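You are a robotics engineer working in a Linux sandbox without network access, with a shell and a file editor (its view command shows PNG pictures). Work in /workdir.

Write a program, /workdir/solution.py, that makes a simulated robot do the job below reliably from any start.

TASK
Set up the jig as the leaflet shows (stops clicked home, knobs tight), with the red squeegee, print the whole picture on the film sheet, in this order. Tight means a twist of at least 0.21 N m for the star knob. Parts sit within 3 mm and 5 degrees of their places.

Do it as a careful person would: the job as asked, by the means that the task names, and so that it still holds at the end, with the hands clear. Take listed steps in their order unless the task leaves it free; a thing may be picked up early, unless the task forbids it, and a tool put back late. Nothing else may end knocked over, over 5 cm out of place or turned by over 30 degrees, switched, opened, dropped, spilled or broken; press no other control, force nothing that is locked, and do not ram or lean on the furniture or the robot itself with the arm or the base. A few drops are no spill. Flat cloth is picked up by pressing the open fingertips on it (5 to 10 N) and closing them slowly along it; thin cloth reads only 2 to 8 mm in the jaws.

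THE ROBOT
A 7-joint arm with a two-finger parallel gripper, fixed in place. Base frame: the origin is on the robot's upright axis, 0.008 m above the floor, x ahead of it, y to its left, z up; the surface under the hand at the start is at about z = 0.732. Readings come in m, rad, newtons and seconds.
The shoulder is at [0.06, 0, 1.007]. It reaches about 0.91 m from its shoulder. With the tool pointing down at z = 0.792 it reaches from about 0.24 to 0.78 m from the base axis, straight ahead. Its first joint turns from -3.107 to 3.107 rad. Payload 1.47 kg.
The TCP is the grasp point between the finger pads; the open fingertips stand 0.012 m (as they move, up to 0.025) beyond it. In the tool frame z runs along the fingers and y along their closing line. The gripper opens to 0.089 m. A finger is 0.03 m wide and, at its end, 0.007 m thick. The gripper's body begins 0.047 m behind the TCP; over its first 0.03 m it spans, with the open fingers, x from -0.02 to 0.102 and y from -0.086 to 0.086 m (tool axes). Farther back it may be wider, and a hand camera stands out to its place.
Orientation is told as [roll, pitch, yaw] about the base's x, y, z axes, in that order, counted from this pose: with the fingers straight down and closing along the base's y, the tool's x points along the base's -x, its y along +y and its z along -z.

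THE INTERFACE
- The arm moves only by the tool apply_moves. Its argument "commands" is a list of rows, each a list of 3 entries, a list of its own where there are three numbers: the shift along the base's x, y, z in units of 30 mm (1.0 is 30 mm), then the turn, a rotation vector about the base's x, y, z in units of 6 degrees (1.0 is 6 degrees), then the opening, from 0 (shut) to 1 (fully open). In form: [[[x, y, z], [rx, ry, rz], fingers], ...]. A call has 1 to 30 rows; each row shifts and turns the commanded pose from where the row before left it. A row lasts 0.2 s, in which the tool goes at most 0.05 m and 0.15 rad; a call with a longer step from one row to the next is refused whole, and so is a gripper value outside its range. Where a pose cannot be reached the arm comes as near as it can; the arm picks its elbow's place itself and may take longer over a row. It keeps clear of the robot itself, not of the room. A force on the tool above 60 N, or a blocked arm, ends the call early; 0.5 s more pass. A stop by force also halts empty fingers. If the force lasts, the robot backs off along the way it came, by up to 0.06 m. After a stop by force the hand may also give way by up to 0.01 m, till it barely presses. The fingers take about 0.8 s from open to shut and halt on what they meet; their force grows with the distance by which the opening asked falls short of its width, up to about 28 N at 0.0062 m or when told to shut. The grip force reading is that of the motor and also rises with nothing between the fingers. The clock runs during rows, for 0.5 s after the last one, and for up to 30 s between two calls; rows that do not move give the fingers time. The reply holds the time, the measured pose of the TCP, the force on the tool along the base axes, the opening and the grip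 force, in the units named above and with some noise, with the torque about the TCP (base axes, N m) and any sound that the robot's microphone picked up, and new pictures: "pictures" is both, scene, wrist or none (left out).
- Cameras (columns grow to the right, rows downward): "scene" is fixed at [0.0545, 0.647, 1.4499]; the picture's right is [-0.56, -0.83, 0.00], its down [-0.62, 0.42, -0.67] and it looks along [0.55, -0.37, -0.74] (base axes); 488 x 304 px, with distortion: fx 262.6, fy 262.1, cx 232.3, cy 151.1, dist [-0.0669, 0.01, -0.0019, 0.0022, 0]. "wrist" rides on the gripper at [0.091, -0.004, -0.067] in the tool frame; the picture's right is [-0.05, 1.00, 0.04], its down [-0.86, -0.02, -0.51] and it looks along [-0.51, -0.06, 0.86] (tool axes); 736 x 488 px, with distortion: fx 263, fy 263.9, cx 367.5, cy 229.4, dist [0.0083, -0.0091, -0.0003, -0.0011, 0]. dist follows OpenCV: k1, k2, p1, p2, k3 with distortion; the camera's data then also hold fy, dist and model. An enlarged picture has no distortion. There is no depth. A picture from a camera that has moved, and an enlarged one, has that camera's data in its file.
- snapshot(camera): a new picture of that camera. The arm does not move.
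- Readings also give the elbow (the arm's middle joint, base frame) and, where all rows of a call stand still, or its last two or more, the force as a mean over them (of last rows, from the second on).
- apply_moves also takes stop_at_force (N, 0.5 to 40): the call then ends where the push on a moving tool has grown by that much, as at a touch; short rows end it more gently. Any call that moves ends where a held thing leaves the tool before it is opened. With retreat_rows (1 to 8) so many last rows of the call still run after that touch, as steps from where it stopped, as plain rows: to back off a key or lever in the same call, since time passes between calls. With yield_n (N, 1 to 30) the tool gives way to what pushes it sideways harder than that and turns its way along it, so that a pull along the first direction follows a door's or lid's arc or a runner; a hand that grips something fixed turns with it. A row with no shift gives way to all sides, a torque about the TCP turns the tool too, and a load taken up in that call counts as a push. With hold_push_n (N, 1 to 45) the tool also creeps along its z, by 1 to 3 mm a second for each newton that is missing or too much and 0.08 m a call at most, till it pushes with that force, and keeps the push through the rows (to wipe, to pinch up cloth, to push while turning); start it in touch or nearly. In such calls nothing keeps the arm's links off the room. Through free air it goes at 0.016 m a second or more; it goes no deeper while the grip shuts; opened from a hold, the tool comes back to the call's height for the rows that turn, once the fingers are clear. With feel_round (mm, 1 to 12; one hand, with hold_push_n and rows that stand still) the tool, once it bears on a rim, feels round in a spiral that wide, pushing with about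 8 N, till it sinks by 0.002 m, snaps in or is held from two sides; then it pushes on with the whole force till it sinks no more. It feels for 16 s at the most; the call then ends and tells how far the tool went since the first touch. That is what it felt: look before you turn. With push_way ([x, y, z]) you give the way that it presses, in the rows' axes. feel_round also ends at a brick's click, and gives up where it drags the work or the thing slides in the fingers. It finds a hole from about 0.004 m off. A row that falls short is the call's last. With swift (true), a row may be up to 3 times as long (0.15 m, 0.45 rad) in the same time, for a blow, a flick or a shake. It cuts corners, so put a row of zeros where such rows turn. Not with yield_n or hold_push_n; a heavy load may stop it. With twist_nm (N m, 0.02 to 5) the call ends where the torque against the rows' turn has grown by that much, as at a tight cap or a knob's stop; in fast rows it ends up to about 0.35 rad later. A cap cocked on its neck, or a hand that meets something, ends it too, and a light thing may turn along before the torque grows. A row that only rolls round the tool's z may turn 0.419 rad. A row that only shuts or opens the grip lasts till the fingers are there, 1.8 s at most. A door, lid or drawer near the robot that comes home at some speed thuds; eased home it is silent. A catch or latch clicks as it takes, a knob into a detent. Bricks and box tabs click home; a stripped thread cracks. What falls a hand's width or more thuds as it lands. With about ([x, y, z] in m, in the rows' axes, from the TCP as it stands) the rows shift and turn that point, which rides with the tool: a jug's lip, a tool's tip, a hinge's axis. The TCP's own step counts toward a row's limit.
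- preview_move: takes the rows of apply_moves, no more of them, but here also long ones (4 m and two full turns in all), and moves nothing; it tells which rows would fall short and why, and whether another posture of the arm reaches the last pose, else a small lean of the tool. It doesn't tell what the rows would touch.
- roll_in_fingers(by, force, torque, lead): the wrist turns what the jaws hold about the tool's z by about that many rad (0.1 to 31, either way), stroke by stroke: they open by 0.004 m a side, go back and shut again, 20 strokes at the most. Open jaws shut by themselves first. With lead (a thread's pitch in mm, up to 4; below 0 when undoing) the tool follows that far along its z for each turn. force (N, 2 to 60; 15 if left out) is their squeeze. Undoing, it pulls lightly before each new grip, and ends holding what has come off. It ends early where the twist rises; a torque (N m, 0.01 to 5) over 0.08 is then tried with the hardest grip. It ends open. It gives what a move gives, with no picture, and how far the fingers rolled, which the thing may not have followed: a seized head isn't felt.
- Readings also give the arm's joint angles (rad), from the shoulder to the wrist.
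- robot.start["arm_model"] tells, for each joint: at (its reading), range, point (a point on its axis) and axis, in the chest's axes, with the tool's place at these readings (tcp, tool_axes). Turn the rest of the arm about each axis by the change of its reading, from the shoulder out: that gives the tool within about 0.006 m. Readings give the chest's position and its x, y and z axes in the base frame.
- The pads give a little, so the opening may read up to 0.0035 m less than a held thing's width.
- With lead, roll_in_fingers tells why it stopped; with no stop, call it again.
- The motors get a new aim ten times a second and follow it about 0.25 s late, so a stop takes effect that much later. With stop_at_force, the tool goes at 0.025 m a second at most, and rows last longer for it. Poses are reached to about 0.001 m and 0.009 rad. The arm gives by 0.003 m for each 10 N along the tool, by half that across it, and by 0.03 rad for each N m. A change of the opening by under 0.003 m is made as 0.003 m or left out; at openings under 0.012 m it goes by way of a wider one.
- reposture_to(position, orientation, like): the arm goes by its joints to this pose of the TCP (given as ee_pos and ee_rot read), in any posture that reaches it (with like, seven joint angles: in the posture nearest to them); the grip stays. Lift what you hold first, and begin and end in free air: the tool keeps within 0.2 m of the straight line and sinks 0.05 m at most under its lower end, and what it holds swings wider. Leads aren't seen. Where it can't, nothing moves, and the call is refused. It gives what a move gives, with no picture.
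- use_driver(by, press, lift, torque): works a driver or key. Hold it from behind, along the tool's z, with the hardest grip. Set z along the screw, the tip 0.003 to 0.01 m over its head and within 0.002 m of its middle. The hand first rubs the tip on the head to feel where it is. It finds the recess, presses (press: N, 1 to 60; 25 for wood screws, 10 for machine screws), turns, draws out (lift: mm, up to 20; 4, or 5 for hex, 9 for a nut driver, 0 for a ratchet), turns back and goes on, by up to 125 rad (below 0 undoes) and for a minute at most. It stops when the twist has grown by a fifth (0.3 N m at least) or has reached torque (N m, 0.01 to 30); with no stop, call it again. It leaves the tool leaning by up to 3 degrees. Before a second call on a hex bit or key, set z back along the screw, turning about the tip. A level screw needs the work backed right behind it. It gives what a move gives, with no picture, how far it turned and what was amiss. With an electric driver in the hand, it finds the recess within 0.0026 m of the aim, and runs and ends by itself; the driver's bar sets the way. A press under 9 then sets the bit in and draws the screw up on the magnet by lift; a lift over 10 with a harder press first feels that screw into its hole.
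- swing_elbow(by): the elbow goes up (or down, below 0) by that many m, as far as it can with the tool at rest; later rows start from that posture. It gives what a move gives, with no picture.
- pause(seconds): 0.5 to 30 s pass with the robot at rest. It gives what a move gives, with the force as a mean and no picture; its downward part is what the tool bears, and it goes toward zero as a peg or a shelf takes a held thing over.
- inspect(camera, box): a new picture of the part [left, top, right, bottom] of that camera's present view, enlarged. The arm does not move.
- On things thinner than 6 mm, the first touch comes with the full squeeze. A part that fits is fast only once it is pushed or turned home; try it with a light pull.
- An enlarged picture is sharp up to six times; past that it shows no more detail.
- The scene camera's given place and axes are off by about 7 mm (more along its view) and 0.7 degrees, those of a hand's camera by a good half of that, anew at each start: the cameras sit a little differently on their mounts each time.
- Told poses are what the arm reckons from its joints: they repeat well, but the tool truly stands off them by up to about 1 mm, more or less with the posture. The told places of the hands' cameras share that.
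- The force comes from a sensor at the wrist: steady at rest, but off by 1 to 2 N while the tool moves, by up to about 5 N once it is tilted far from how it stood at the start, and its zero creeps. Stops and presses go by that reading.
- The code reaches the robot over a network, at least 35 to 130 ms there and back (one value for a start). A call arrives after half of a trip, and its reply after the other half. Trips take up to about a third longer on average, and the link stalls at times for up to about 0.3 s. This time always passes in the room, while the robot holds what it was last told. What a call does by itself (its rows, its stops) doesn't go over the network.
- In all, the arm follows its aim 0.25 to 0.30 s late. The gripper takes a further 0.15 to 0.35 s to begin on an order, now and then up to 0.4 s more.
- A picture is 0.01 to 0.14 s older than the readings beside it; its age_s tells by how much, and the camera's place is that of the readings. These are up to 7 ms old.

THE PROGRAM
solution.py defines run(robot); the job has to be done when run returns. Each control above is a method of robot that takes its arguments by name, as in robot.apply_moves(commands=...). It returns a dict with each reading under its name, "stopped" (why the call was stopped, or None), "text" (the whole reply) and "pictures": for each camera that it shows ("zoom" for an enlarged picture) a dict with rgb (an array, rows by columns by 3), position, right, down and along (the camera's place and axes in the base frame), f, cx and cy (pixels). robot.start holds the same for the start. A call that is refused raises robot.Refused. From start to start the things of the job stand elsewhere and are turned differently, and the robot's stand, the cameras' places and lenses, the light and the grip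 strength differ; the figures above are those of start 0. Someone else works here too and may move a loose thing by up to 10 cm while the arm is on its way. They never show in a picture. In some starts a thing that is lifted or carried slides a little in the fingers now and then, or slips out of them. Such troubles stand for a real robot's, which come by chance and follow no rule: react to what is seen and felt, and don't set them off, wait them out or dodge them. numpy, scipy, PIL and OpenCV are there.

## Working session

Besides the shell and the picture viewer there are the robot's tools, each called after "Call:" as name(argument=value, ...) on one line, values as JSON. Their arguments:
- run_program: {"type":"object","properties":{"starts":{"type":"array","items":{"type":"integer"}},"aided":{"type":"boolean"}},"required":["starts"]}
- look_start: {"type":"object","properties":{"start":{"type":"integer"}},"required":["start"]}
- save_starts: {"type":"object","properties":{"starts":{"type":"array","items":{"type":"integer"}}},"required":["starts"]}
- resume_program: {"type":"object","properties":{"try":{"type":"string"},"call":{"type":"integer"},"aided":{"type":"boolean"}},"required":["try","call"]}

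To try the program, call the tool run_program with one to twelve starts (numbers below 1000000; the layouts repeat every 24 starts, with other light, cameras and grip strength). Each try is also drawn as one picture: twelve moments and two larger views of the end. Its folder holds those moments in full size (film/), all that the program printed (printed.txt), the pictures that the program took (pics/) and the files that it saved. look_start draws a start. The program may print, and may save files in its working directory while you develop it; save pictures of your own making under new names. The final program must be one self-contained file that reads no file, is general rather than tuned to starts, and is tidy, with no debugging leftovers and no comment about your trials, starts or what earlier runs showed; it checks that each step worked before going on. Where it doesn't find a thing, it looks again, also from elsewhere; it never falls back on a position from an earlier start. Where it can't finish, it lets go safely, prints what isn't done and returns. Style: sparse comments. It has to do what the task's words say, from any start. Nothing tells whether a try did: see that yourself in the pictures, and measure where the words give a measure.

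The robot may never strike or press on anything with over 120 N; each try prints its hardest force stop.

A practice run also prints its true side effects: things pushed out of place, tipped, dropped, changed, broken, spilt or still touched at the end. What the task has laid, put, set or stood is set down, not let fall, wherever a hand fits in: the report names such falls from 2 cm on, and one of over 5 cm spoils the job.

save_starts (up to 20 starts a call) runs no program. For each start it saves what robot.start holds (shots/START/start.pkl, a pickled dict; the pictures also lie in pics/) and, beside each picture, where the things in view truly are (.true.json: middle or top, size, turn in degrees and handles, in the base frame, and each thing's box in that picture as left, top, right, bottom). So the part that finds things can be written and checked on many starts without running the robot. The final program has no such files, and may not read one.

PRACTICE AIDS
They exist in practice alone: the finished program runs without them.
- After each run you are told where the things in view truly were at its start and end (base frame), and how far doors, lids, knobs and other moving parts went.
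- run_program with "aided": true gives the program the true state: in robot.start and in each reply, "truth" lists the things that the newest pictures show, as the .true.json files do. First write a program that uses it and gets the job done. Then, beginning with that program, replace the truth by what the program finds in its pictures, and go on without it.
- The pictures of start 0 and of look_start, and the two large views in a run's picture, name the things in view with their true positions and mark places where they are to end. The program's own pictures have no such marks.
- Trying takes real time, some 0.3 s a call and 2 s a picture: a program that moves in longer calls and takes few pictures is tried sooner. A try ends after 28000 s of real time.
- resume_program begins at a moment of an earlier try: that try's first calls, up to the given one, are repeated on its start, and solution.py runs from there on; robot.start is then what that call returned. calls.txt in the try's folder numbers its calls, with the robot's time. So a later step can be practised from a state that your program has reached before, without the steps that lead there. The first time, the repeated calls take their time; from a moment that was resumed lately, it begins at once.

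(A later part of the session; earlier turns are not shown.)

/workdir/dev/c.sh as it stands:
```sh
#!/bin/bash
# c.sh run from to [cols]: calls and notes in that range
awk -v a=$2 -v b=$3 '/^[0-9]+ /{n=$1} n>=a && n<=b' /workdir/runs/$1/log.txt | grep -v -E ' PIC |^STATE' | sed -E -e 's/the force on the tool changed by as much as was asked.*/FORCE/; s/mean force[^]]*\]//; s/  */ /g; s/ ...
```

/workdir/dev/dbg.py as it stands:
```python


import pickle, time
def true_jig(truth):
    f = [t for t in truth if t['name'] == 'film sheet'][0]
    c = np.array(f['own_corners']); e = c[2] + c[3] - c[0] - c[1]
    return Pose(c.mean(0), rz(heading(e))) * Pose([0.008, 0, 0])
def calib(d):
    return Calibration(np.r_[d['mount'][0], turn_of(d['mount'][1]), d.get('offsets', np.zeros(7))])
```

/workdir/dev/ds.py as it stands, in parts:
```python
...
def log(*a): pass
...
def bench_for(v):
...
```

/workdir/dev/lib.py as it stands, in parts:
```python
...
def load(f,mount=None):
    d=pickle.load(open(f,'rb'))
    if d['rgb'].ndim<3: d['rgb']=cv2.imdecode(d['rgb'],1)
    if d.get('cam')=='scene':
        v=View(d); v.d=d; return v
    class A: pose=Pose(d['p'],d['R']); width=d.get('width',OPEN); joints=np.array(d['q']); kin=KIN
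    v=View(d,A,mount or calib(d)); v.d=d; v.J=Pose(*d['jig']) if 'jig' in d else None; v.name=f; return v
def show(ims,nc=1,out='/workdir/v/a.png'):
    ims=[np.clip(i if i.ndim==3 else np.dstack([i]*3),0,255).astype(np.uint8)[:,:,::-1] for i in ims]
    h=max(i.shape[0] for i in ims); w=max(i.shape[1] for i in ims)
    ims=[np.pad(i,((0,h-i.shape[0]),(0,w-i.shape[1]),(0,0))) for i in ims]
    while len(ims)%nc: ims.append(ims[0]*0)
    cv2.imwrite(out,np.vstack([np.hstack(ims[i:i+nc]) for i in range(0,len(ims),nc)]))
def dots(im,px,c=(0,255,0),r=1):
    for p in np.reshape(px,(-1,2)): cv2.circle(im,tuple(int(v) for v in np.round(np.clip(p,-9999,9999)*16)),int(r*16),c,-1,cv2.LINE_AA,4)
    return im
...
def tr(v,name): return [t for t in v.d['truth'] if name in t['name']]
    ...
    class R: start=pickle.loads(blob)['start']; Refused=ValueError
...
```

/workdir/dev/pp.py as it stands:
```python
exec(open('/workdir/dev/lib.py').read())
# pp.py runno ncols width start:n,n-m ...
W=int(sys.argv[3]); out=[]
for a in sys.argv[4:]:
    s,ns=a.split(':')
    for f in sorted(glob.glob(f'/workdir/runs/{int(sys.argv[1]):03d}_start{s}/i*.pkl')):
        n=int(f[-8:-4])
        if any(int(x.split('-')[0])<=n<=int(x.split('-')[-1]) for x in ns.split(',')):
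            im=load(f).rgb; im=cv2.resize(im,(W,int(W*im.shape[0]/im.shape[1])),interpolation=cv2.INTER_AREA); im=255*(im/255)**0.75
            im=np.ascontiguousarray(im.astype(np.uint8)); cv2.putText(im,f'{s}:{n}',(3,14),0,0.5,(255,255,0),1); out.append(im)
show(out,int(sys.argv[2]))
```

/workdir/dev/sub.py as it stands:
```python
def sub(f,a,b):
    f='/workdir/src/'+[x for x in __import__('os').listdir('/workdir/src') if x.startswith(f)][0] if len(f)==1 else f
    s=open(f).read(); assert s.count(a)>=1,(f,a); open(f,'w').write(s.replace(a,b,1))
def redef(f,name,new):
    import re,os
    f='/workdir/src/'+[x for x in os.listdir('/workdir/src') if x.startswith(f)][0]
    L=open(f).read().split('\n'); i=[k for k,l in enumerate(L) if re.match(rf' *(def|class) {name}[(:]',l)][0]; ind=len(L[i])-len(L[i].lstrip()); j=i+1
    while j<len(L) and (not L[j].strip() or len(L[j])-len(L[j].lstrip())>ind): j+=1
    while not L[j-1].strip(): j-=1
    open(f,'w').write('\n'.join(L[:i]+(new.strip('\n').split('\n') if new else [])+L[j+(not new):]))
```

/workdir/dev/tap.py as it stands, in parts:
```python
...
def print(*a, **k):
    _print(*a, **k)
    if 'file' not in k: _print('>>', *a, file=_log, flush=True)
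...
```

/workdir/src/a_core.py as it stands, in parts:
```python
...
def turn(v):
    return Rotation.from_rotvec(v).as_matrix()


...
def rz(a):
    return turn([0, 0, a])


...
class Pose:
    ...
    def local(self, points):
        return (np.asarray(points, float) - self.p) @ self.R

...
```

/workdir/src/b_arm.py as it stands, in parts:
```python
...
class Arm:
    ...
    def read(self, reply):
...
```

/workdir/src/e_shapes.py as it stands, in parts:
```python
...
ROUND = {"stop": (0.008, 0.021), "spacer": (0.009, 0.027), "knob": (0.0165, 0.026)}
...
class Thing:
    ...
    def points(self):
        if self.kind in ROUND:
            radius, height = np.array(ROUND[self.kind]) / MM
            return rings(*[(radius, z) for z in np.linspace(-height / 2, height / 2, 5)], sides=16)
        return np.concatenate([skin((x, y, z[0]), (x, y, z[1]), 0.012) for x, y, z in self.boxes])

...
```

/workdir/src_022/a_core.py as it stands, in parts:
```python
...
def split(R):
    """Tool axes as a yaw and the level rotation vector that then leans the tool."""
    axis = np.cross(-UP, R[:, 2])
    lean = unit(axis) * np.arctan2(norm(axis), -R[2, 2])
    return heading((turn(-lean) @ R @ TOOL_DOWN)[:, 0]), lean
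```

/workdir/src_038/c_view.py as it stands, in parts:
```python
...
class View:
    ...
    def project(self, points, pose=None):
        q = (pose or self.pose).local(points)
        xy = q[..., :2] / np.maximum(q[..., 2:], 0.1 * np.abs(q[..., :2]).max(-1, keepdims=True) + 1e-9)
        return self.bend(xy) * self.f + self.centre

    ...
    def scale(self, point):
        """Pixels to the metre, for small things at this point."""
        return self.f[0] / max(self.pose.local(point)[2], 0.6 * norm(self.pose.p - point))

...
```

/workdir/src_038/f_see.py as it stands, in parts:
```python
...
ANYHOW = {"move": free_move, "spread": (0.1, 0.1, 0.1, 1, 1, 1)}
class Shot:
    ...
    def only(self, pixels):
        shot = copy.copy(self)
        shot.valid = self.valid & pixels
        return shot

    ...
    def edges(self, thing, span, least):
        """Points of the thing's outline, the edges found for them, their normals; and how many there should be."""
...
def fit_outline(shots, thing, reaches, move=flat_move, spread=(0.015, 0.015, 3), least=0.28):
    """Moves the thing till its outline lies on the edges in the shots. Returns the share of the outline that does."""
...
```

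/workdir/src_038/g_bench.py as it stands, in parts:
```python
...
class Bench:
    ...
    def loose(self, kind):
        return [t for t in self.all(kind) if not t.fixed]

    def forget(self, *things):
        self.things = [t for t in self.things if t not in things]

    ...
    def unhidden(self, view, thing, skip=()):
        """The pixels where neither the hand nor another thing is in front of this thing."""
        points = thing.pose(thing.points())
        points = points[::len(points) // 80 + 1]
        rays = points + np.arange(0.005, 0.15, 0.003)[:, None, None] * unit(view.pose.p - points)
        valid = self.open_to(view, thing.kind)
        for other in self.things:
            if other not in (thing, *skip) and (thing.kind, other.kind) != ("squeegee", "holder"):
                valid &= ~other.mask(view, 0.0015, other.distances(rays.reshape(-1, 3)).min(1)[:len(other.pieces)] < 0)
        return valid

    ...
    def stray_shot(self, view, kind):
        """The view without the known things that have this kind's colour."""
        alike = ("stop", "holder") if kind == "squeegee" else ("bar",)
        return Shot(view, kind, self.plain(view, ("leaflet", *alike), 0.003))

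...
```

```bash
cd /workdir && dev/c.sh 041_start73 586 592 170; dev/c.sh 041_start73 1258 1290 170 | grep -v "hover"; dev/c.sh 041_start52 1126 1149 170 | grep -v hover; python3 dev/pp.py 041 3 480 73:1275,1283,1287,1288 52:1133,1141
```

```text
fit bar 0.98 1.0 [0. -0.8 0.] 0.0 T jig [0.3 0.2 -0.5] tilt 0
587 991s put_bar/take n9 stop_at=6 p [83.1 -476.5 6.9] F [-0.1 0.3 0.2] w54.4 g0.0
588 992s put_bar/take/jaws n1 p [83.2 -476.6 7.1] F [-0.3 0.3 1.7] w40.0 g28.0 
589 995s put_bar/carry/travel/climb n6 p [78. -473.7 127.4] F [0.1 -0. -2.] w40.0 g27.0
INJECTED bar 4 9
591 999s put_bar/carry/travel/glide reposture_to p [0.7 -126.7 127.9] F [-0.1 0.1 0.2] w0.0 g22.7 
FAILED mount the arm did not arrive (the held thing left the tool (injected))
1258 2572s take/travel/climb n2 p [153.1 -294.8 123.] F [-0.2 1.1 0.3] w35.5 g0.0
fit squeegee 0.83 1.0 [-0.1 0.5 0.] 0.0 T jig [0.3 -1. -0.2] tilt 97
1260 2574s take n9 stop_at=6 p [152.1 -295. 85.4] F [-0.2 0.9 0.2] w35.5 g0.1
1261 2576s take/jaws n1 p [152. -295. 85.4] F [-1.7 1.3 0.5] w21.8 g27.8 
1262 2577s stroke/carry/travel/climb n4 p [145.9 -294. 160.] F [0.1 0.6 -1.8] w21.8 g27.8
1263 2579s stroke/carry/travel/glide reposture_to p [107.9 7.8 160.9] F [0.7 1.4 -1.2] w21.8 g27.6
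1264 2580s stroke/carry/travel/climb n2 p [108. 7. 141.] F [-0.3 1. -1.8] w21.8 g27.4
fit squeegee 0.87 0.85 [0.5 0. -4.1] 0.0 T tool [1.3 -0.8 1.9] tilt 90
slid 0.0043 T tool [3.2 -0.3 5.6] tilt 90
1266 2581s stroke/carry/travel/glide reposture_to p [107.9 6.8 144.9] F [-0.3 0.9 -1.9] w21.8 g26.7
1267 2582s stroke/carry/travel/climb n2 p [107.8 6.7 144.7] F [-0.2 1. -2.1] w21.8 g28.0 
fit squeegee 0.88 0.88 [0.4 -0.2 -0.] 0.0 T tool [1.6 -0.6 1.4] tilt 90
slid 0.0004 T tool [1.4 -0.2 1.5] tilt 90
1269 2585s stroke/press n13 stop_at=5 p [107.9 7. 107.2] F [-0.1 1.2 -1.2] w21.8 g28.4 stopped in row 12: FORCE
1270 2587s stroke n8 hold_pu=13.0 p [109. 4.8 105.7] F [-3. 3.7 10.9] w21.8 g27.6 
1271 2593s stroke n29 hold_pu=13.0 p [-75.6 2. 105.4] F [3.8 0.6 11.9] w21.8 g27.4
stroke 13.0 14.0 None
1272 2595s stroke/rise n6 p [-80.6 0.4 141.5] F [-0.2 0.8 -1.9] w21.8 g28.0 
1273 2597s stroke/carry/travel/glide reposture_to p [107.9 6.9 144.8] F [-0.4 0.3 -1.8] w21.8 g28.4
1274 2598s stroke/carry/travel/climb n2 p [107.6 7. 145.] F [-0.3 1.1 -1.7] w21.8 g28.0 
fit squeegee 0.87 0.88 [0.7 -0.9 -1.3] 0.01 T tool [1.4 -0.5 -0.7] tilt 90
slid 0.0016 T tool [1.2 0.1 0.9] tilt 90
1276 2602s stroke/press n13 stop_at=5 p [108.4 6.4 105.4] F [-0.3 0.6 0.2] w21.8 g28.2 stopped in row 13: FORCE
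1277 2604s stroke n8 hold_pu=13.0 p [108.2 6.4 105.4] F [-1.8 4.2 10.8] w21.8 g27.7 
1278 2610s stroke n29 hold_pu=13.5 p [-75.7 2.6 105.2] F [3.6 0.5 13.6] w21.8 g27.9
stroke 13.5 15.2999 None
1279 2612s stroke/rise n6 p [-80.9 1. 140.9] F [-0.3 0.8 -1.5] w21.8 g27.9 
1280 2614s carry/travel/climb n3 p [-80.5 1.5 170.2] F [-0.2 1.1 -1.9] w21.8 g27.8
1281 2616s carry/travel/glide reposture_to p [143.3 -292.9 170.7] F [-0.2 0.7 -1.9] w21.8 g27.4
1282 2617s carry/travel/climb n2 p [148.7 -293.5 149.2] F [-0.1 1. -0.9] w21.8 g27.9
fit squeegee 0.83 0.89 [-0. -0.8 -1.1] 0.01 T tool [1.9 0.3 -1.1] tilt 98
slid 0.0017 T tool [1.6 0.4 0.2] tilt 98
1284 2619s slip_on/press n18 stop_at=4 p [149.4 -294.6 132.8] F [-0.4 0.5 -1.6] w21.8 g28.0 stopped in row 7: FORCE
1285 2626s slip_on/push n3 hold_pu=6 feel_ro=4 p [150.1 -295.3 124.9] F [-0.6 1. -0.2] w21.8 g28.1 the tool went since the first touch: [0.0004, -0.0003, -0.0067] stopped
slip_on 0.0354
1286 2630s slip_on/push n3 hold_pu=12 feel_ro=7 p [151.8 -305. 111.2] F [-0.4 0.9 0.8] w21.8 g27.6 the tool went since the first touch: [0.002, -0.0086, -0.0132] stopped 
slip_on 0.0217
FAILED print_picture the squeegee did not go on
1289 2631s jaws n1 p [151.8 -305. 111.2] F [-0.4 0.9 0.7] w21.8 g28.4 
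1290 2633s rise n3 p [151.7 -305.1 111.2] F [-0.4 0.8 0.3] w21.8 g27.1 
fit squeegee 0.93 0.88 [1.2 -1. -0.5] 0.01 T tool [0.6 0.4 0.3] tilt 89
slid 0.0018 T tool [-0.7 0.4 1.1] tilt 89
1127 2486s stroke/press n13 stop_at=5 p [108.4 3. 99.1] F [1.1 0.4 -0.5] w22.0 g27.0 stopped in row 13: FORCE
1128 2489s stroke n8 hold_pu=13.0 p [108.8 3. 99.1] F [-1.6 1.6 10.2] w22.0 g28.0 
1129 2495s stroke n29 hold_pu=13.2 p [-75.3 1. 99.] F [5.3 -0.8 11.9] w22.0 g27.8
stroke 13.2000 14.5 None
1130 2497s stroke/rise n6 p [-81.7 -0.4 134.5] F [0.7 0.4 -2.4] w22.0 g28.3 
1131 2499s stroke/carry/travel/glide reposture_to p [108.5 2.6 138.9] F [1.1 0.4 -2.5] w22.0 g27.6
1132 2500s stroke/carry/travel/climb n2 p [108. 2.8 139.5] F [0.7 0.2 -2.5] w22.0 g28.0 
fit squeegee 0.93 0.88 [1.2 -1. -0.3] 0.0 T tool [0.4 0.1 0.5] tilt 89
slid 0.0016 T tool [-1. 0.1 1.1] tilt 89
1134 2503s stroke/press n13 stop_at=5 p [108.4 2.6 98.7] F [0.8 0.4 -2.4] w22.0 g27.8 stopped in row 13: FORCE
1135 2505s stroke n8 hold_pu=13.0 p [109.4 2.6 98.9] F [-2.5 1.6 11.] w22.0 g27.6 
1136 2512s stroke n29 hold_pu=12.5 p [-75. 1.2 99.] F [5.4 -0. 10.9] w22.0 g27.8
stroke 12.5 13.4 None
1137 2514s stroke/rise n6 p [-81.5 0. 134.4] F [0.9 0.4 -2.5] w22.0 g28.1 
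1138 2515s carry/travel/climb n2 p [-81.3 -0.7 148.9] F [0.9 0.4 -2.3] w22.0 g28.0
1139 2518s carry/travel/glide reposture_to p [148.9 -295. 149.3] F [0.7 0.2 -2.6] w22.0 g27.7
1140 2519s carry/travel/climb n2 p [149.6 -295. 144.3] F [0.8 0.3 -2.3] w22.0 g28.2
fit squeegee 0.92 0.88 [0.8 -0.9 -0.1] 0.0 T tool [0.8 0.4 -0.2] tilt 99
slid 0.0012 T tool [-0.2 0.2 0.2] tilt 99
1142 2521s slip_on/press n18 stop_at=4 p [150.9 -295.7 127.7] F [0.9 0.4 -2.3] w22.0 g27.6 stopped in row 7: FORCE
1143 2528s slip_on/push n3 hold_pu=6 feel_ro=4 p [152. -297.6 84.5] F [1.6 0.4 -2.1] w22.0 g27.8 the tool went since the first touch: [0.0023, 0.0002, -0.0432] stopped in
slip_on 0.0003
1144 2529s release/jaws n1 p [152. -297.6 84.6] F [0.9 0.1 -0.5] w31.5 g0.0 
1145 2531s release/rise n6 p [152.1 -297.9 128.9] F [0.9 0.3 -0.5] w31.5 g0.1 
bare 0.3887
>> The jig is set up and the picture is printed.
```

View /workdir/v/a.png

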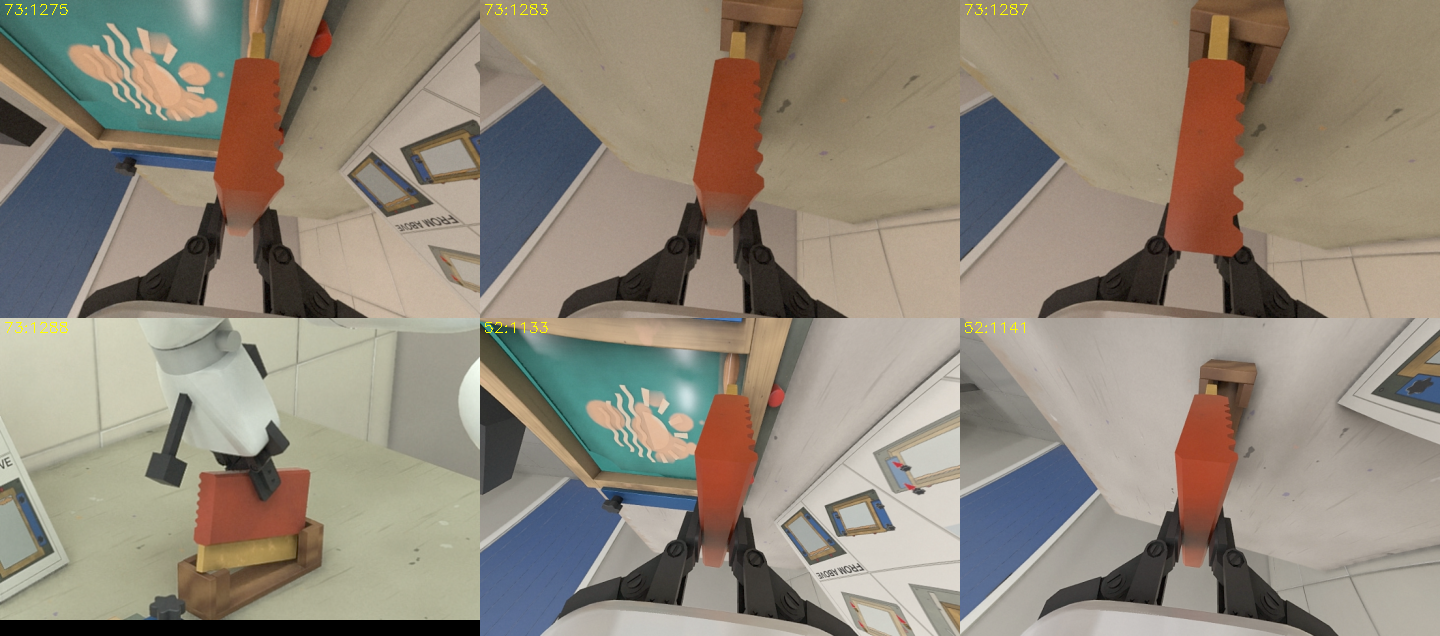

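```bash
cd /workdir; cat dev/one.py; cat > /tmp/t.py <<'E'
exec(open('dev/lib.py').read())
o=[]
for f in sorted(glob.glob('runs/041_start51/i0[78]*.pkl')):
    n=int(f[-8:-4])
    if not 725<n<860: continue
    v=load(f)
    if v.d['cam']=='scene': continue
    for t in tr(v,'knob'):
        q=v.J.local(t['centre'])
        if abs(q[1])<0.09: o.append((n,(q*1000).round().tolist(),t['tilt'],v.project(np.array(t['centre'])).round().tolist(),(v.J.local(v.pose.p)*1000).round().tolist()))
for x in o[:24]: print(x)
E
python3 /tmp/t.py; dev/c.sh 041_start51 725 860 150 | grep -v "^[0-9]* [0-9]*s"
```

```text
exec(open('/workdir/dev/ds.py').read())
# one.py kind run:start:n ...
kind=sys.argv[1]; C=[]
for a in sys.argv[2:]:
    r,s,n=map(int,a.split(':')); v=load(f'/workdir/runs/{r:03d}_start{s}/i{n:04d}.pkl'); B,T=bench_for(v); shot=Shot(v,kind,B.open_to(v,kind)); found=list(B.spot(shot))
    for t in T:
        if t['kind']==kind and v.shows(v.project(t['c'])[None])[0]:
            c=t['c']; b=min(found,key=lambda o:norm(o.pose.p-c)) if found else None
            if b and b.quality>.7 and norm(b.pose.p-c)<.004: continue
            e=fit_round(shot,v.project(c),B.ground(c))
            print(a,(v.J.local(c)*1000).round(),'tilt',t['tilt'],'found',b and (round(b.quality,2),((b.pose.p-c)*1000).round(),b.pose.R[2,2].round(1)),'direct',round(e.quality,2),((e.pose.p-c)*1000).round(),e.pose.R[2,2].round(1))
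            z=3500/v.scale(c); p=v.project(c); M=np.float32([[z,0,130-z*p[0]],[0,z,130-z*p[1]]])
            im=np.ascontiguousarray(cv2.warpAffine(255*(v.rgb/255)**.7,M,(260,260)).astype(np.uint8)); dots(im,(v.project(e.pose(e.outline(v,60)[0]))-p)*z+130,(0,255,0),.7)
            C+=[im,cv2.warpAffine(shot.tint*85*shot.valid,M,(260,260))]
show(C,6)
(728, [-91.0, -31.0, 18.0], 67, [552.0, 315.0], [-14.0, 170.0, 167.0])
(736, [-91.0, -31.0, 18.0], 67, [539.0, 304.0], [-85.0, 127.0, 240.0])
(739, [-91.0, -31.0, 18.0], 67, [402.0, 400.0], [-143.0, 123.0, 240.0])
(742, [-91.0, -31.0, 18.0], 67, [1263.0, 692.0], [-84.0, 127.0, 276.0])
(745, [-91.0, -31.0, 18.0], 67, [363.0, 214.0], [-91.0, -31.0, 228.0])
(746, [-91.0, -31.0, 18.0], 67, [368.0, 243.0], [-91.0, -31.0, 228.0])
(749, [-91.0, -31.0, 18.0], 67, [121.0, 395.0], [-52.0, -256.0, 205.0])
(750, [-91.0, -31.0, 18.0], 67, [-965.0, 1245.0], [-52.0, -256.0, 205.0])
(754, [-91.0, -31.0, 18.0], 67, [-2054.0, 307.0], [28.0, -233.0, 116.0])
(770, [-91.0, -31.0, 18.0], 67, [1262.0, 693.0], [-85.0, 128.0, 276.0])
(790, [-91.0, -31.0, 18.0], 67, [-183.0, 178.0], [142.0, -434.0, 205.0])
(791, [-91.0, -31.0, 18.0], 67, [-2903.0, -3.0], [142.0, -434.0, 205.0])
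(795, [-91.0, -31.0, 18.0], 67, [-1212.0, -12538.0], [101.0, -364.0, 115.0])
(811, [-91.0, -31.0, 18.0], 67, [-17.0, 1334.0], [85.0, -126.0, 277.0])
(829, [-91.0, -31.0, 18.0], 67, [407.0, 241.0], [-77.0, 6.0, 229.0])
(830, [-91.0, -31.0, 18.0], 67, [363.0, 248.0], [-77.0, 6.0, 229.0])
(833, [-91.0, -31.0, 18.0], 67, [407.0, 236.0], [-122.0, -6.0, 240.0])
(836, [-91.0, -31.0, 18.0], 67, [363.0, 214.0], [-91.0, -32.0, 228.0])
(837, [-91.0, -31.0, 18.0], 67, [367.0, 235.0], [-91.0, -32.0, 228.0])
(840, [-91.0, -31.0, 18.0], 67, [407.0, 241.0], [-76.0, 6.0, 228.0])
(841, [-91.0, -31.0, 18.0], 67, [365.0, 253.0], [-76.0, 6.0, 228.0])
(844, [-91.0, -31.0, 18.0], 67, [407.0, 236.0], [-121.0, -6.0, 240.0])
(847, [-91.0, -31.0, 18.0], 67, [362.0, 214.0], [-91.0, -31.0, 228.0])
(848, [-91.0, -31.0, 18.0], 67, [367.0, 237.0], [-91.0, -31.0, 228.0])
INJECTED knob 6 10
FAILED fit_knob the arm did not arrive (the held thing left the tool (injected))
 new knob [-91. -31. 36.] 0.87 0.0
sits knob 0.02 0.0118 T jig [5.6 -161. -38.2] tilt 67
fit knob 0.0 z 1.0 [-16.2 5.1 -0.3] T jig [7.5 -14.9 -0.2] tilt 67
fit knob 0.95 z 1.0 [-0.2 -0.3 0.] T jig [0.9 -0.4 -0.2] tilt 0
hole 1.0154 TRUE-way 0.00
fit knob 0.98 1.0 [0.8 0.1 0.] 0.0 T jig [0.3 0.1 -0.2] tilt 0
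slip_on -0.0013
slip_on -0.0013
caught 0.1 8.4
sits knob 0.95 0.0010 T jig [0.4 0.8 -1.2] tilt 0
knob top -0.0006
STEP 14 knob 3
fit knob 0.94 z 1.0 [0.1 -0.4 0.] T jig [0. 0.7 -0.2] tilt 0
hole 1.0096 TRUE-way 0.00
fit knob 0.98 1.0 [0.2 0.7 0.] 0.0 T jig [-0.6 0.4 -0.2] tilt 0
slip_on -0.0013
caught 0.1 5.5
sits knob 0.93 0.0008 T jig [0.9 0.5 -1.2] tilt 0
knob top -0.0007
STEP 15 knob 4
fit knob 0.0 z 1.0 [-2.6 16.7 -0.3] T jig [-10.3 -12.8 -0.2] tilt 67
 new knob [-91. -32. 36.] 0.8 0.0
fit knob 0.0 z 1.0 [-16.2 5. -0.3] T jig [7.8 -13.8 -0.2] tilt 67
fit knob 0.0 z 1.0 [-2.6 16.7 -0.3] T jig [-10.4 -13. -0.2] tilt 67
 new knob [-91. -32. 36.] 0.79 0.0
fit knob 0.0 z 1.0 [-5.6 -15.3 -0.3] T jig [15. 7.7 -0.2] tilt 67
fit knob 0.0 z 1.0 [-3.5 -17. -0.3] T jig [14.5 9.9 -0.2] tilt 67
FAILED fit_knob no knob is clearly seen
sits knob 0.06 0.0166 T jig [-10.1 112.2 -38.2] tilt 67
```

```bash
cd /workdir && python3 - <<'E'
exec(open('dev/sub.py').read())
sub('g','''        points = thing.pose(thing.points())
''','''        points = thing.pose(thing.corners if thing.kind in ROUND else thing.points())
''')
E
Q=1 dev/c.sh 041_start55 640 740 200 | grep -v -E "hover|travel" | sed -E 's/ T \[[^]]*\]//; s/ q \[[^]]*\]//' | cut -c1-170; python3 dev/pp.py 041 3 480 55:647,666,683,700,717,735
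```

```text
located bar 0.84 6 [22. 81. 32.] [-0. 0.21 0.98] T jig [1.1 -0.5 0.3] tilt 0
sits bar 0.0 0.0 T jig [22.6 -46.4 0.3] tilt 0
fit bar 0.93 1.0 [-0.4 0.1 0.] 0.0 T jig [1.3 -0.8 0.3] tilt 0
fit bar 0.74 0.5 [-0.8 -2.2 0.] 0.0 T jig [3.5 0.1 0.3] tilt 0
652 1250s put_bar/take n9 stop_at=6 p [21.8 76.7 53.3] r [-0.215, -0.005, -2.252] F [-0.3 -0.1 0.5] w54.0 g0.0
653 1252s put_bar/take/jaws n1 p [24.3 74.7 59.2] r [-0.211, 0.003, -2.262] F [-0.1 0.2 2.] w0.0 g22.9 stopped in row 1: the held thing left the tool;
654 1254s put_bar/take/jaws n1 p [23.8 74.6 58.3] r [-0.211, 0.003, -2.262] F [-0.1 0.4 0.2] w54.0 g0.0 
FAILED mount the fingers missed the bar
657 1255s jaws n1 p [23.8 74.6 58.2] r [-0.211, 0.003, -2.262] F [-0.1 0.1 0.3] w54.5 g0.1 
658 1257s rise n7 p [24.1 74.2 118.3] r [-0.211, 0.003, -2.262] F [-0.4 -0.2 0.2] w54.0 g0.1 
sits bar 0.0 0.0 T jig [24.3 -30.9 0.3] tilt 0
fit bar 0.97 1.0 [0. 0. 0.] 0.0 T jig [-0.7 -2.4 1.3] tilt 0
fit bar 0.97 1.0 [0.5 -1.2 0.] 0.0 T jig [-0.2 -1.2 1.3] tilt 0
672 1280s put_bar/make_room/take n9 stop_at=6 p [64.7 -516.9 10.] r [-0.002, 0.253, -2.347] F [-0.3 -0.1 0.2] w54.0 g0.1
673 1282s put_bar/make_room/take/jaws n1 p [64.5 -517.2 10.2] r [0.0, 0.253, -2.347] F [-1. 0.6 0.2] w40.0 g28.0 
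fit bar 0.97 0.5 [-0.8 -0.1 -0.9] 0.0 T tool [0.6 1.4 -1.7] tilt 0
slid 0.0014 T tool [-0.4 1.3 -1.1] tilt 0
678 1290s put_bar/make_room/set_down/press n13 stop_at=4 p [-41.5 -427. 10.6] r [0.004, 0.255, -2.871] F [-0.1 0. -1.9] w40.0 g28.0 stopped in row 1
679 1291s put_bar/make_room/set_down/release/jaws n1 p [-41.5 -427. 10.7] r [0.004, 0.255, -2.873] F [-0.2 -0.2 0.] w49.6 g0.0 
680 1293s put_bar/make_room/set_down/release/rise n6 p [-42.1 -426.5 55.7] r [0.004, 0.255, -2.871] F [0.2 0.1 0.3] w49.6 g0.0 
fit bar 0.97 1.0 [0. -0. 0.] 0.0 T jig [-0.5 -2.2 1.3] tilt 0
fit bar 0.96 0.5 [0.3 -0.6 0.] 0.0 T jig [-0.2 -1.5 1.3] tilt 0
690 1310s put_bar/make_room/take n9 stop_at=6 p [-44.8 -424.8 7.6] r [0.0, 0.0, -2.878] F [-0.1 0.2 0.3] w54.5 g0.2
691 1312s put_bar/make_room/take/jaws n1 p [-44.7 -424.7 7.7] r [0.002, 0.0, -2.878] F [0.1 0.1 0.3] w40.0 g27.5 
fit bar 0.96 0.5 [-1.4 0.9 -0.1] 0.01 T tool [3.1 0.3 -1.2] tilt 0
slid 0.0017 T tool [1.5 0.6 -1.1] tilt 0
696 1320s put_bar/make_room/set_down/press n13 stop_at=4 p [-94.8 -375.6 8.] r [0.002, -0.002, 2.365] F [-0.3 0.1 -1.4] w40.0 g28.1 stopped in row 13
697 1322s put_bar/make_room/set_down/release/jaws n1 p [-94.7 -375.7 8.2] r [0.0, -0.002, 2.365] F [-0. -0.1 0.1] w49.6 g0.1 
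698 1324s put_bar/make_room/set_down/release/rise n6 p [-95.2 -375.5 52.7] r [0.002, -0.002, 2.365] F [-0.1 0.1 0.] w49.6 g0.0 
fit bar 0.97 1.0 [-0. -0. 0.] 0.0 T jig [-0.3 -2.2 1.3] tilt 0
fit bar 0.96 0.5 [-0.1 -0.1 0.] 0.0 T jig [-0.2 -2.2 1.3] tilt 0
708 1341s put_bar/make_room/take n9 stop_at=6 p [-94.7 -375.3 7.5] r [0.002, 0.0, 2.363] F [-0.1 0. 0.2] w54.5 g0.1
709 1343s put_bar/make_room/take/jaws n1 p [-94.8 -375.3 7.7] r [0.002, 0.002, 2.365] F [-0.8 0. 1.1] w40.0 g27.8 
fit bar 0.96 0.5 [-1.1 0.5 -0.] 0.0 T tool [3.5 0.6 -0.8] tilt 0
slid 0.0011 T tool [2.4 1. -0.8] tilt 0
714 1350s put_bar/make_room/set_down/press n13 stop_at=4 p [-95.2 -375.5 7.7] r [0.002, 0.0, 2.363] F [-0.1 -0.1 -1.7] w40.0 g27.1 stopped in row 13:
715 1351s put_bar/make_room/set_down/release/jaws n1 p [-95. -375.6 8.] r [0.002, 0.0, 2.365] F [-0. -0.1 0.1] w49.6 g0.1 
716 1353s put_bar/make_room/set_down/release/rise n6 p [-95. -375.6 52.3] r [0.002, 0.0, 2.363] F [0. 0. 0.4] w49.6 g0.1 
fit bar 0.97 1.0 [-0. 0. 0.] 0.0 T jig [0.1 -1.9 1.3] tilt 0
fit bar 0.97 0.5 [-0. -0.3 0.] 0.0 T jig [0.3 -1.7 1.3] tilt 0
726 1371s put_bar/make_room/take n9 stop_at=6 p [-94.9 -375.6 7.2] r [0.002, -0.004, 2.36] F [-0.2 -0.2 0.2] w54.5 g0.1
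727 1373s put_bar/make_room/take/jaws n1 p [-95. -375.6 7.3] r [0.004, -0.002, 2.36] F [-0.5 0.1 0.9] w40.0 g27.8 
fit bar 0.96 0.5 [-1.6 0.7 -0.1] 0.0 T tool [3.5 -0.2 -1.3] tilt 0
slid 0.0016 T tool [1.8 0.5 -1.2] tilt 0
732 1380s put_bar/make_room/set_down/press n13 stop_at=4 p [-95.3 -375.2 7.1] r [0.004, -0.004, 2.36] F [0.1 0.1 -1.6] w40.0 g28.3 stopped in row 13:
733 1381s put_bar/make_room/set_down/release/jaws n1 p [-95.2 -375.3 7.3] r [0.002, -0.004, 2.36] F [0.1 -0.1 0.5] w49.6 g0.1 
734 1383s put_bar/make_room/set_down/release/rise n6 p [-95. -375.6 52.1] r [0.002, -0.004, 2.36] F [0. 0. 0.3] w49.6 g0.0 
FAILED mount no way to take the bar
737 1385s jaws n1 p [-95. -375.6 52.] r [0.002, -0.004, 2.36] F [-0.1 0. 0.2] w49.6 g0.0 
738 1386s rise n6 p [-94.9 -375.1 112.6] r [0.002, -0.002, 2.36] F [-0.1 -0.1 0.3] w49.6 g0.1 
```

View /workdir/v/a.png

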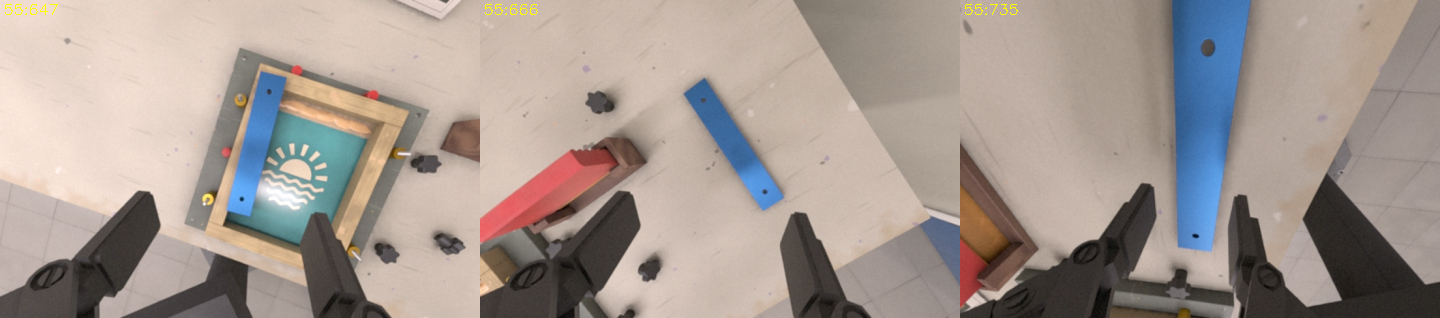

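```bash
cd /workdir && cat dev/ds.py | head -40; sed -n 1,152p src/c_view.py | grep -n "def \|class " ; sed -n '/def find_edges/,/^$/p' src/c_view.py
```

```text
exec(open('/workdir/dev/lib.py').read())
import re,collections,multiprocessing
def log(*a): pass
def states(run):
    return [(int(m[1]),m[0]) for m in re.findall(r'STATE (s\d+) after call (\d+)',open(run+'/log.txt').read())]
def bench_for(v):
    run=os.path.dirname(v.name); n=int(v.name[-8:-4]); S=states(run); s=([x for x in S if x[0]<n] or S[:1])[-1]
    d=pickle.load(open(f'{run}/{s[1]}.state','rb')); B=Bench(v.J,vec(.06,0,1.007)); B.colours=d['colours']; B.things=[]
    for k,p,R,q,size,f,wk in d['things']:
        t=Thing(k,Pose(p,R),q,size); t.fixed=f
        if f or k=='squeegee': B.things.append(t)
    T=[]
    for t in v.d['truth']:
        k=t['name'].split()[-1]; t['kind']=k; t['c']=np.array(t['centre'])
        if k in PIECES and k!='leaflet' and not any(o.kind==k and o.fixed and norm((o.pose.p-t['c'])[:2])<.01 for o in B.things):
            T.append(t)
            if k=='bar' and t['tilt']<5: B.things.append(Thing(k,Pose(t['c'],rz(np.radians(t['yaw']+90)))))
            if k=='screen' and t['tilt']<5: B.things.append(Thing(k,Pose(t['c'],rz(np.radians(t['yaw']+90)))))
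    B.balance(v); return B,T
def index(runs):
    W=[];Z=[];seen=set()
    for r in runs:
      for f in sorted(glob.glob(f'/workdir/runs/{r}_*/i*.pkl')):
        d=pickle.load(open(f,'rb')); who=d['who']
        if d.get('cam')=='scene' or not d.get('truth') or 'find_jig' in who: continue
        key=(os.path.dirname(f),d['kind'],tuple((d['p']*50).round()),tuple(sorted(tuple((np.array(t['centre'])*100).round()) for t in d['truth'])))
        if key in seen: continue
        seen.add(key)
        if d['kind']=='wrist' and 'look_down' in who and 'print' not in who and 'locate' not in who: W.append(f)
        elif who.split('/')[-1] in('refit','recheck','sits','has_slid'): Z.append((f,who))
    return W,Z
if __name__=='__main__' and sys.argv[0].endswith('ds.py'):
    W,Z=index(sys.argv[1:]); pickle.dump((W,Z),open('/workdir/dev/index.pkl','wb')); print(len(W),len(Z),collections.Counter(w.split('/')[-1] for _,w in Z))
1:def box_corners(x, y, z):
5:def hand_pieces(width):
18:class Calibration:
21:    def __init__(self, x=np.zeros(13)):
24:    def tool_error(self, view):
29:    def camera(self, view):
33:class View:
36:    def __init__(self, picture, arm=None, calibration=Calibration()):
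50:    def correct(self, calibration):
58:    def bend(self, xy):
66:    def project(self, points, pose=None):
71:    def rays(self, pixels):
78:    def on_level(self, pixels, z):
83:    def sample(image, pixels, how=cv2.INTER_LINEAR):
89:    def shows(self, pixels, margin=2):
93:    def plan(self, frame, xs, ys, image=None):
99:    def scale(self, point):
103:    def find_edges(self, pixels, normals, reach, tint=None, top=1.0):
105:        def drop(values):
124:    def edge_normals(self, points, tangents, outward):
131:def rectangle_edges(x, y, z, gap=0.004, trim=0.005):
142:def robust_fit(misses, x, scale, priors=0):
    def find_edges(self, pixels, normals, reach, tint=None, top=1.0):
        """Along each normal, the place within reach where the light, or else the tint, drops most steeply, and how steeply."""
        def drop(values):
            return -ndimage.gaussian_filter1d(values, 1.6, axis=1, order=1, mode="nearest")
```

```bash
cd /workdir; sed -n 103,123p src/c_view.py; cat > dev/loc.py <<'E'
exec(open('/workdir/dev/ds.py').read())
def events(runs):
    for r in runs:
        for d in sorted(glob.glob(f'/workdir/runs/{r}*')):
            pics=[]
            for l in open(d+'/log.txt'):
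                m=re.match(r'(\d+) (\S+) PIC',l)
                if m: pics.append((int(m[1]),m[2]))
                if l.startswith('located'):
                    k=len(pics)
                    while 'locate' in pics[k-1][1]: k-=1
                    yield d,l.split()[1],[n for n,_ in pics[k:]]+[pics[k-1][0]],l
def shots_of(d,kind,ns):
    V=[load(f'{d}/i{n:04d}.pkl') for n in ns]; S=[]
    for v in V:
        B,T=bench_for(v); B.forget(*B.loose(kind)); S.append(B.stray_shot(v,kind))
    return B,S
def draw(S,t,size=400,px=1300):
    C=[]
    for s in S:
        v=s.view; z=px/v.scale(t.pose.p); p=v.project(t.pose.p); M=np.float32([[z,0,size/2-z*p[0]],[0,z,size/2-z*p[1]]])
        im=np.ascontiguousarray(cv2.warpAffine(255*(v.rgb/255)**.8*(.6+.4*s.valid[...,None]),M,(size,size)).astype(np.uint8))
        (P,F,N),_=s.edges(t,2.5,0.5)
        dots(im,(F-p)*z+size/2,(255,255,0),.8); dots(im,(v.project(t.pose(P))-p)*z+size/2,(255,0,0),.7); C.append(im)
    return C
E
cat > /tmp/t.py <<'E'
exec(open('/workdir/dev/loc.py').read())
for d,kind,ns,l in events(['041_start55']):
    pass
B,S=shots_of(d,kind,ns); t=[x for x in tr(S[0].view,'bar')]; t=max(t,key=lambda t:t['centre'][2])
for roll in (-0.3,-0.2,-0.1,0,0.1,0.2,0.3):
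    b=Thing('bar',Pose(t['centre'],rz(np.radians(t['yaw']+90))@turn([roll,0,0])))
    S2=[s.only(B.unhidden(s.view,b)) for s in S]
    q=fit_outline(S2,b,(0.003,0.002,0.001),least=.5,**ANYHOW); print(roll,q,b.pose.R[2],(b.pose.p-t['centre'])*1000)
    if roll==0: show(draw(S2,b),3)
E
python3 /tmp/t.py
```

```text
    def find_edges(self, pixels, normals, reach, tint=None, top=1.0):
        """Along each normal, the place within reach where the light, or else the tint, drops most steeply, and how steeply."""
        def drop(values):
            return -ndimage.gaussian_filter1d(values, 1.6, axis=1, order=1, mode="nearest")

        step = max(0.5, reach / 40)
        offsets = np.arange(-int(reach / step) - 4, int(reach / step) + 5) * step
        spots = pixels[:, None] + normals[:, None] * offsets[:, None]
        light = self.sample(self.light, spots)
        if tint is None:
            slope = drop(light)
        else:
            tint = np.minimum(self.sample(tint, spots), top)
            slope = drop(tint) + np.abs(drop(np.log(light))) * np.minimum(ndimage.maximum_filter1d(tint, 7), 1)
        best = 3 + slope[:, 3:-3].argmax(1)
        a, b, c = (slope[np.arange(len(best)), best + k] for k in (-1, 0, 1))
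        shift = offsets[best] + step * np.clip(0.5 * (a - c) / np.minimum(a - 2 * b + c, -1e-9), -1, 1)
        found = pixels + normals * shift[:, None]
        good = self.shows(pixels) & self.shows(found, 4) & (b >= a) & (b >= c)
        return found, np.where(good, b, 0.0)

-0.3 0.7546699875466999 [-0.015  -0.1236  0.9922] [-1.2945 -0.2254 -2.7442]
-0.2 0.7216494845360825 [-0.0091  0.0506  0.9987] [-1.163  -0.1156 -0.7009]
-0.1 0.7271557271557272 [-0.0088  0.0504  0.9987] [-1.1689 -0.1181 -0.7141]
0 0.8389175257731959 [-0.0042  0.2109  0.9775] [-1.1124 -0.4186 -0.3595]
0.1 0.8371794871794872 [-0.0041  0.2101  0.9777] [-1.1608 -0.4785 -0.3566]
0.2 0.8359173126614987 [-0.0068  0.1367  0.9906] [-1.0439 -0.2669 -0.3637]
0.3 0.8508064516129032 [-0.0029  0.2123  0.9772] [-1.2934 -0.6486 -0.3909]
```

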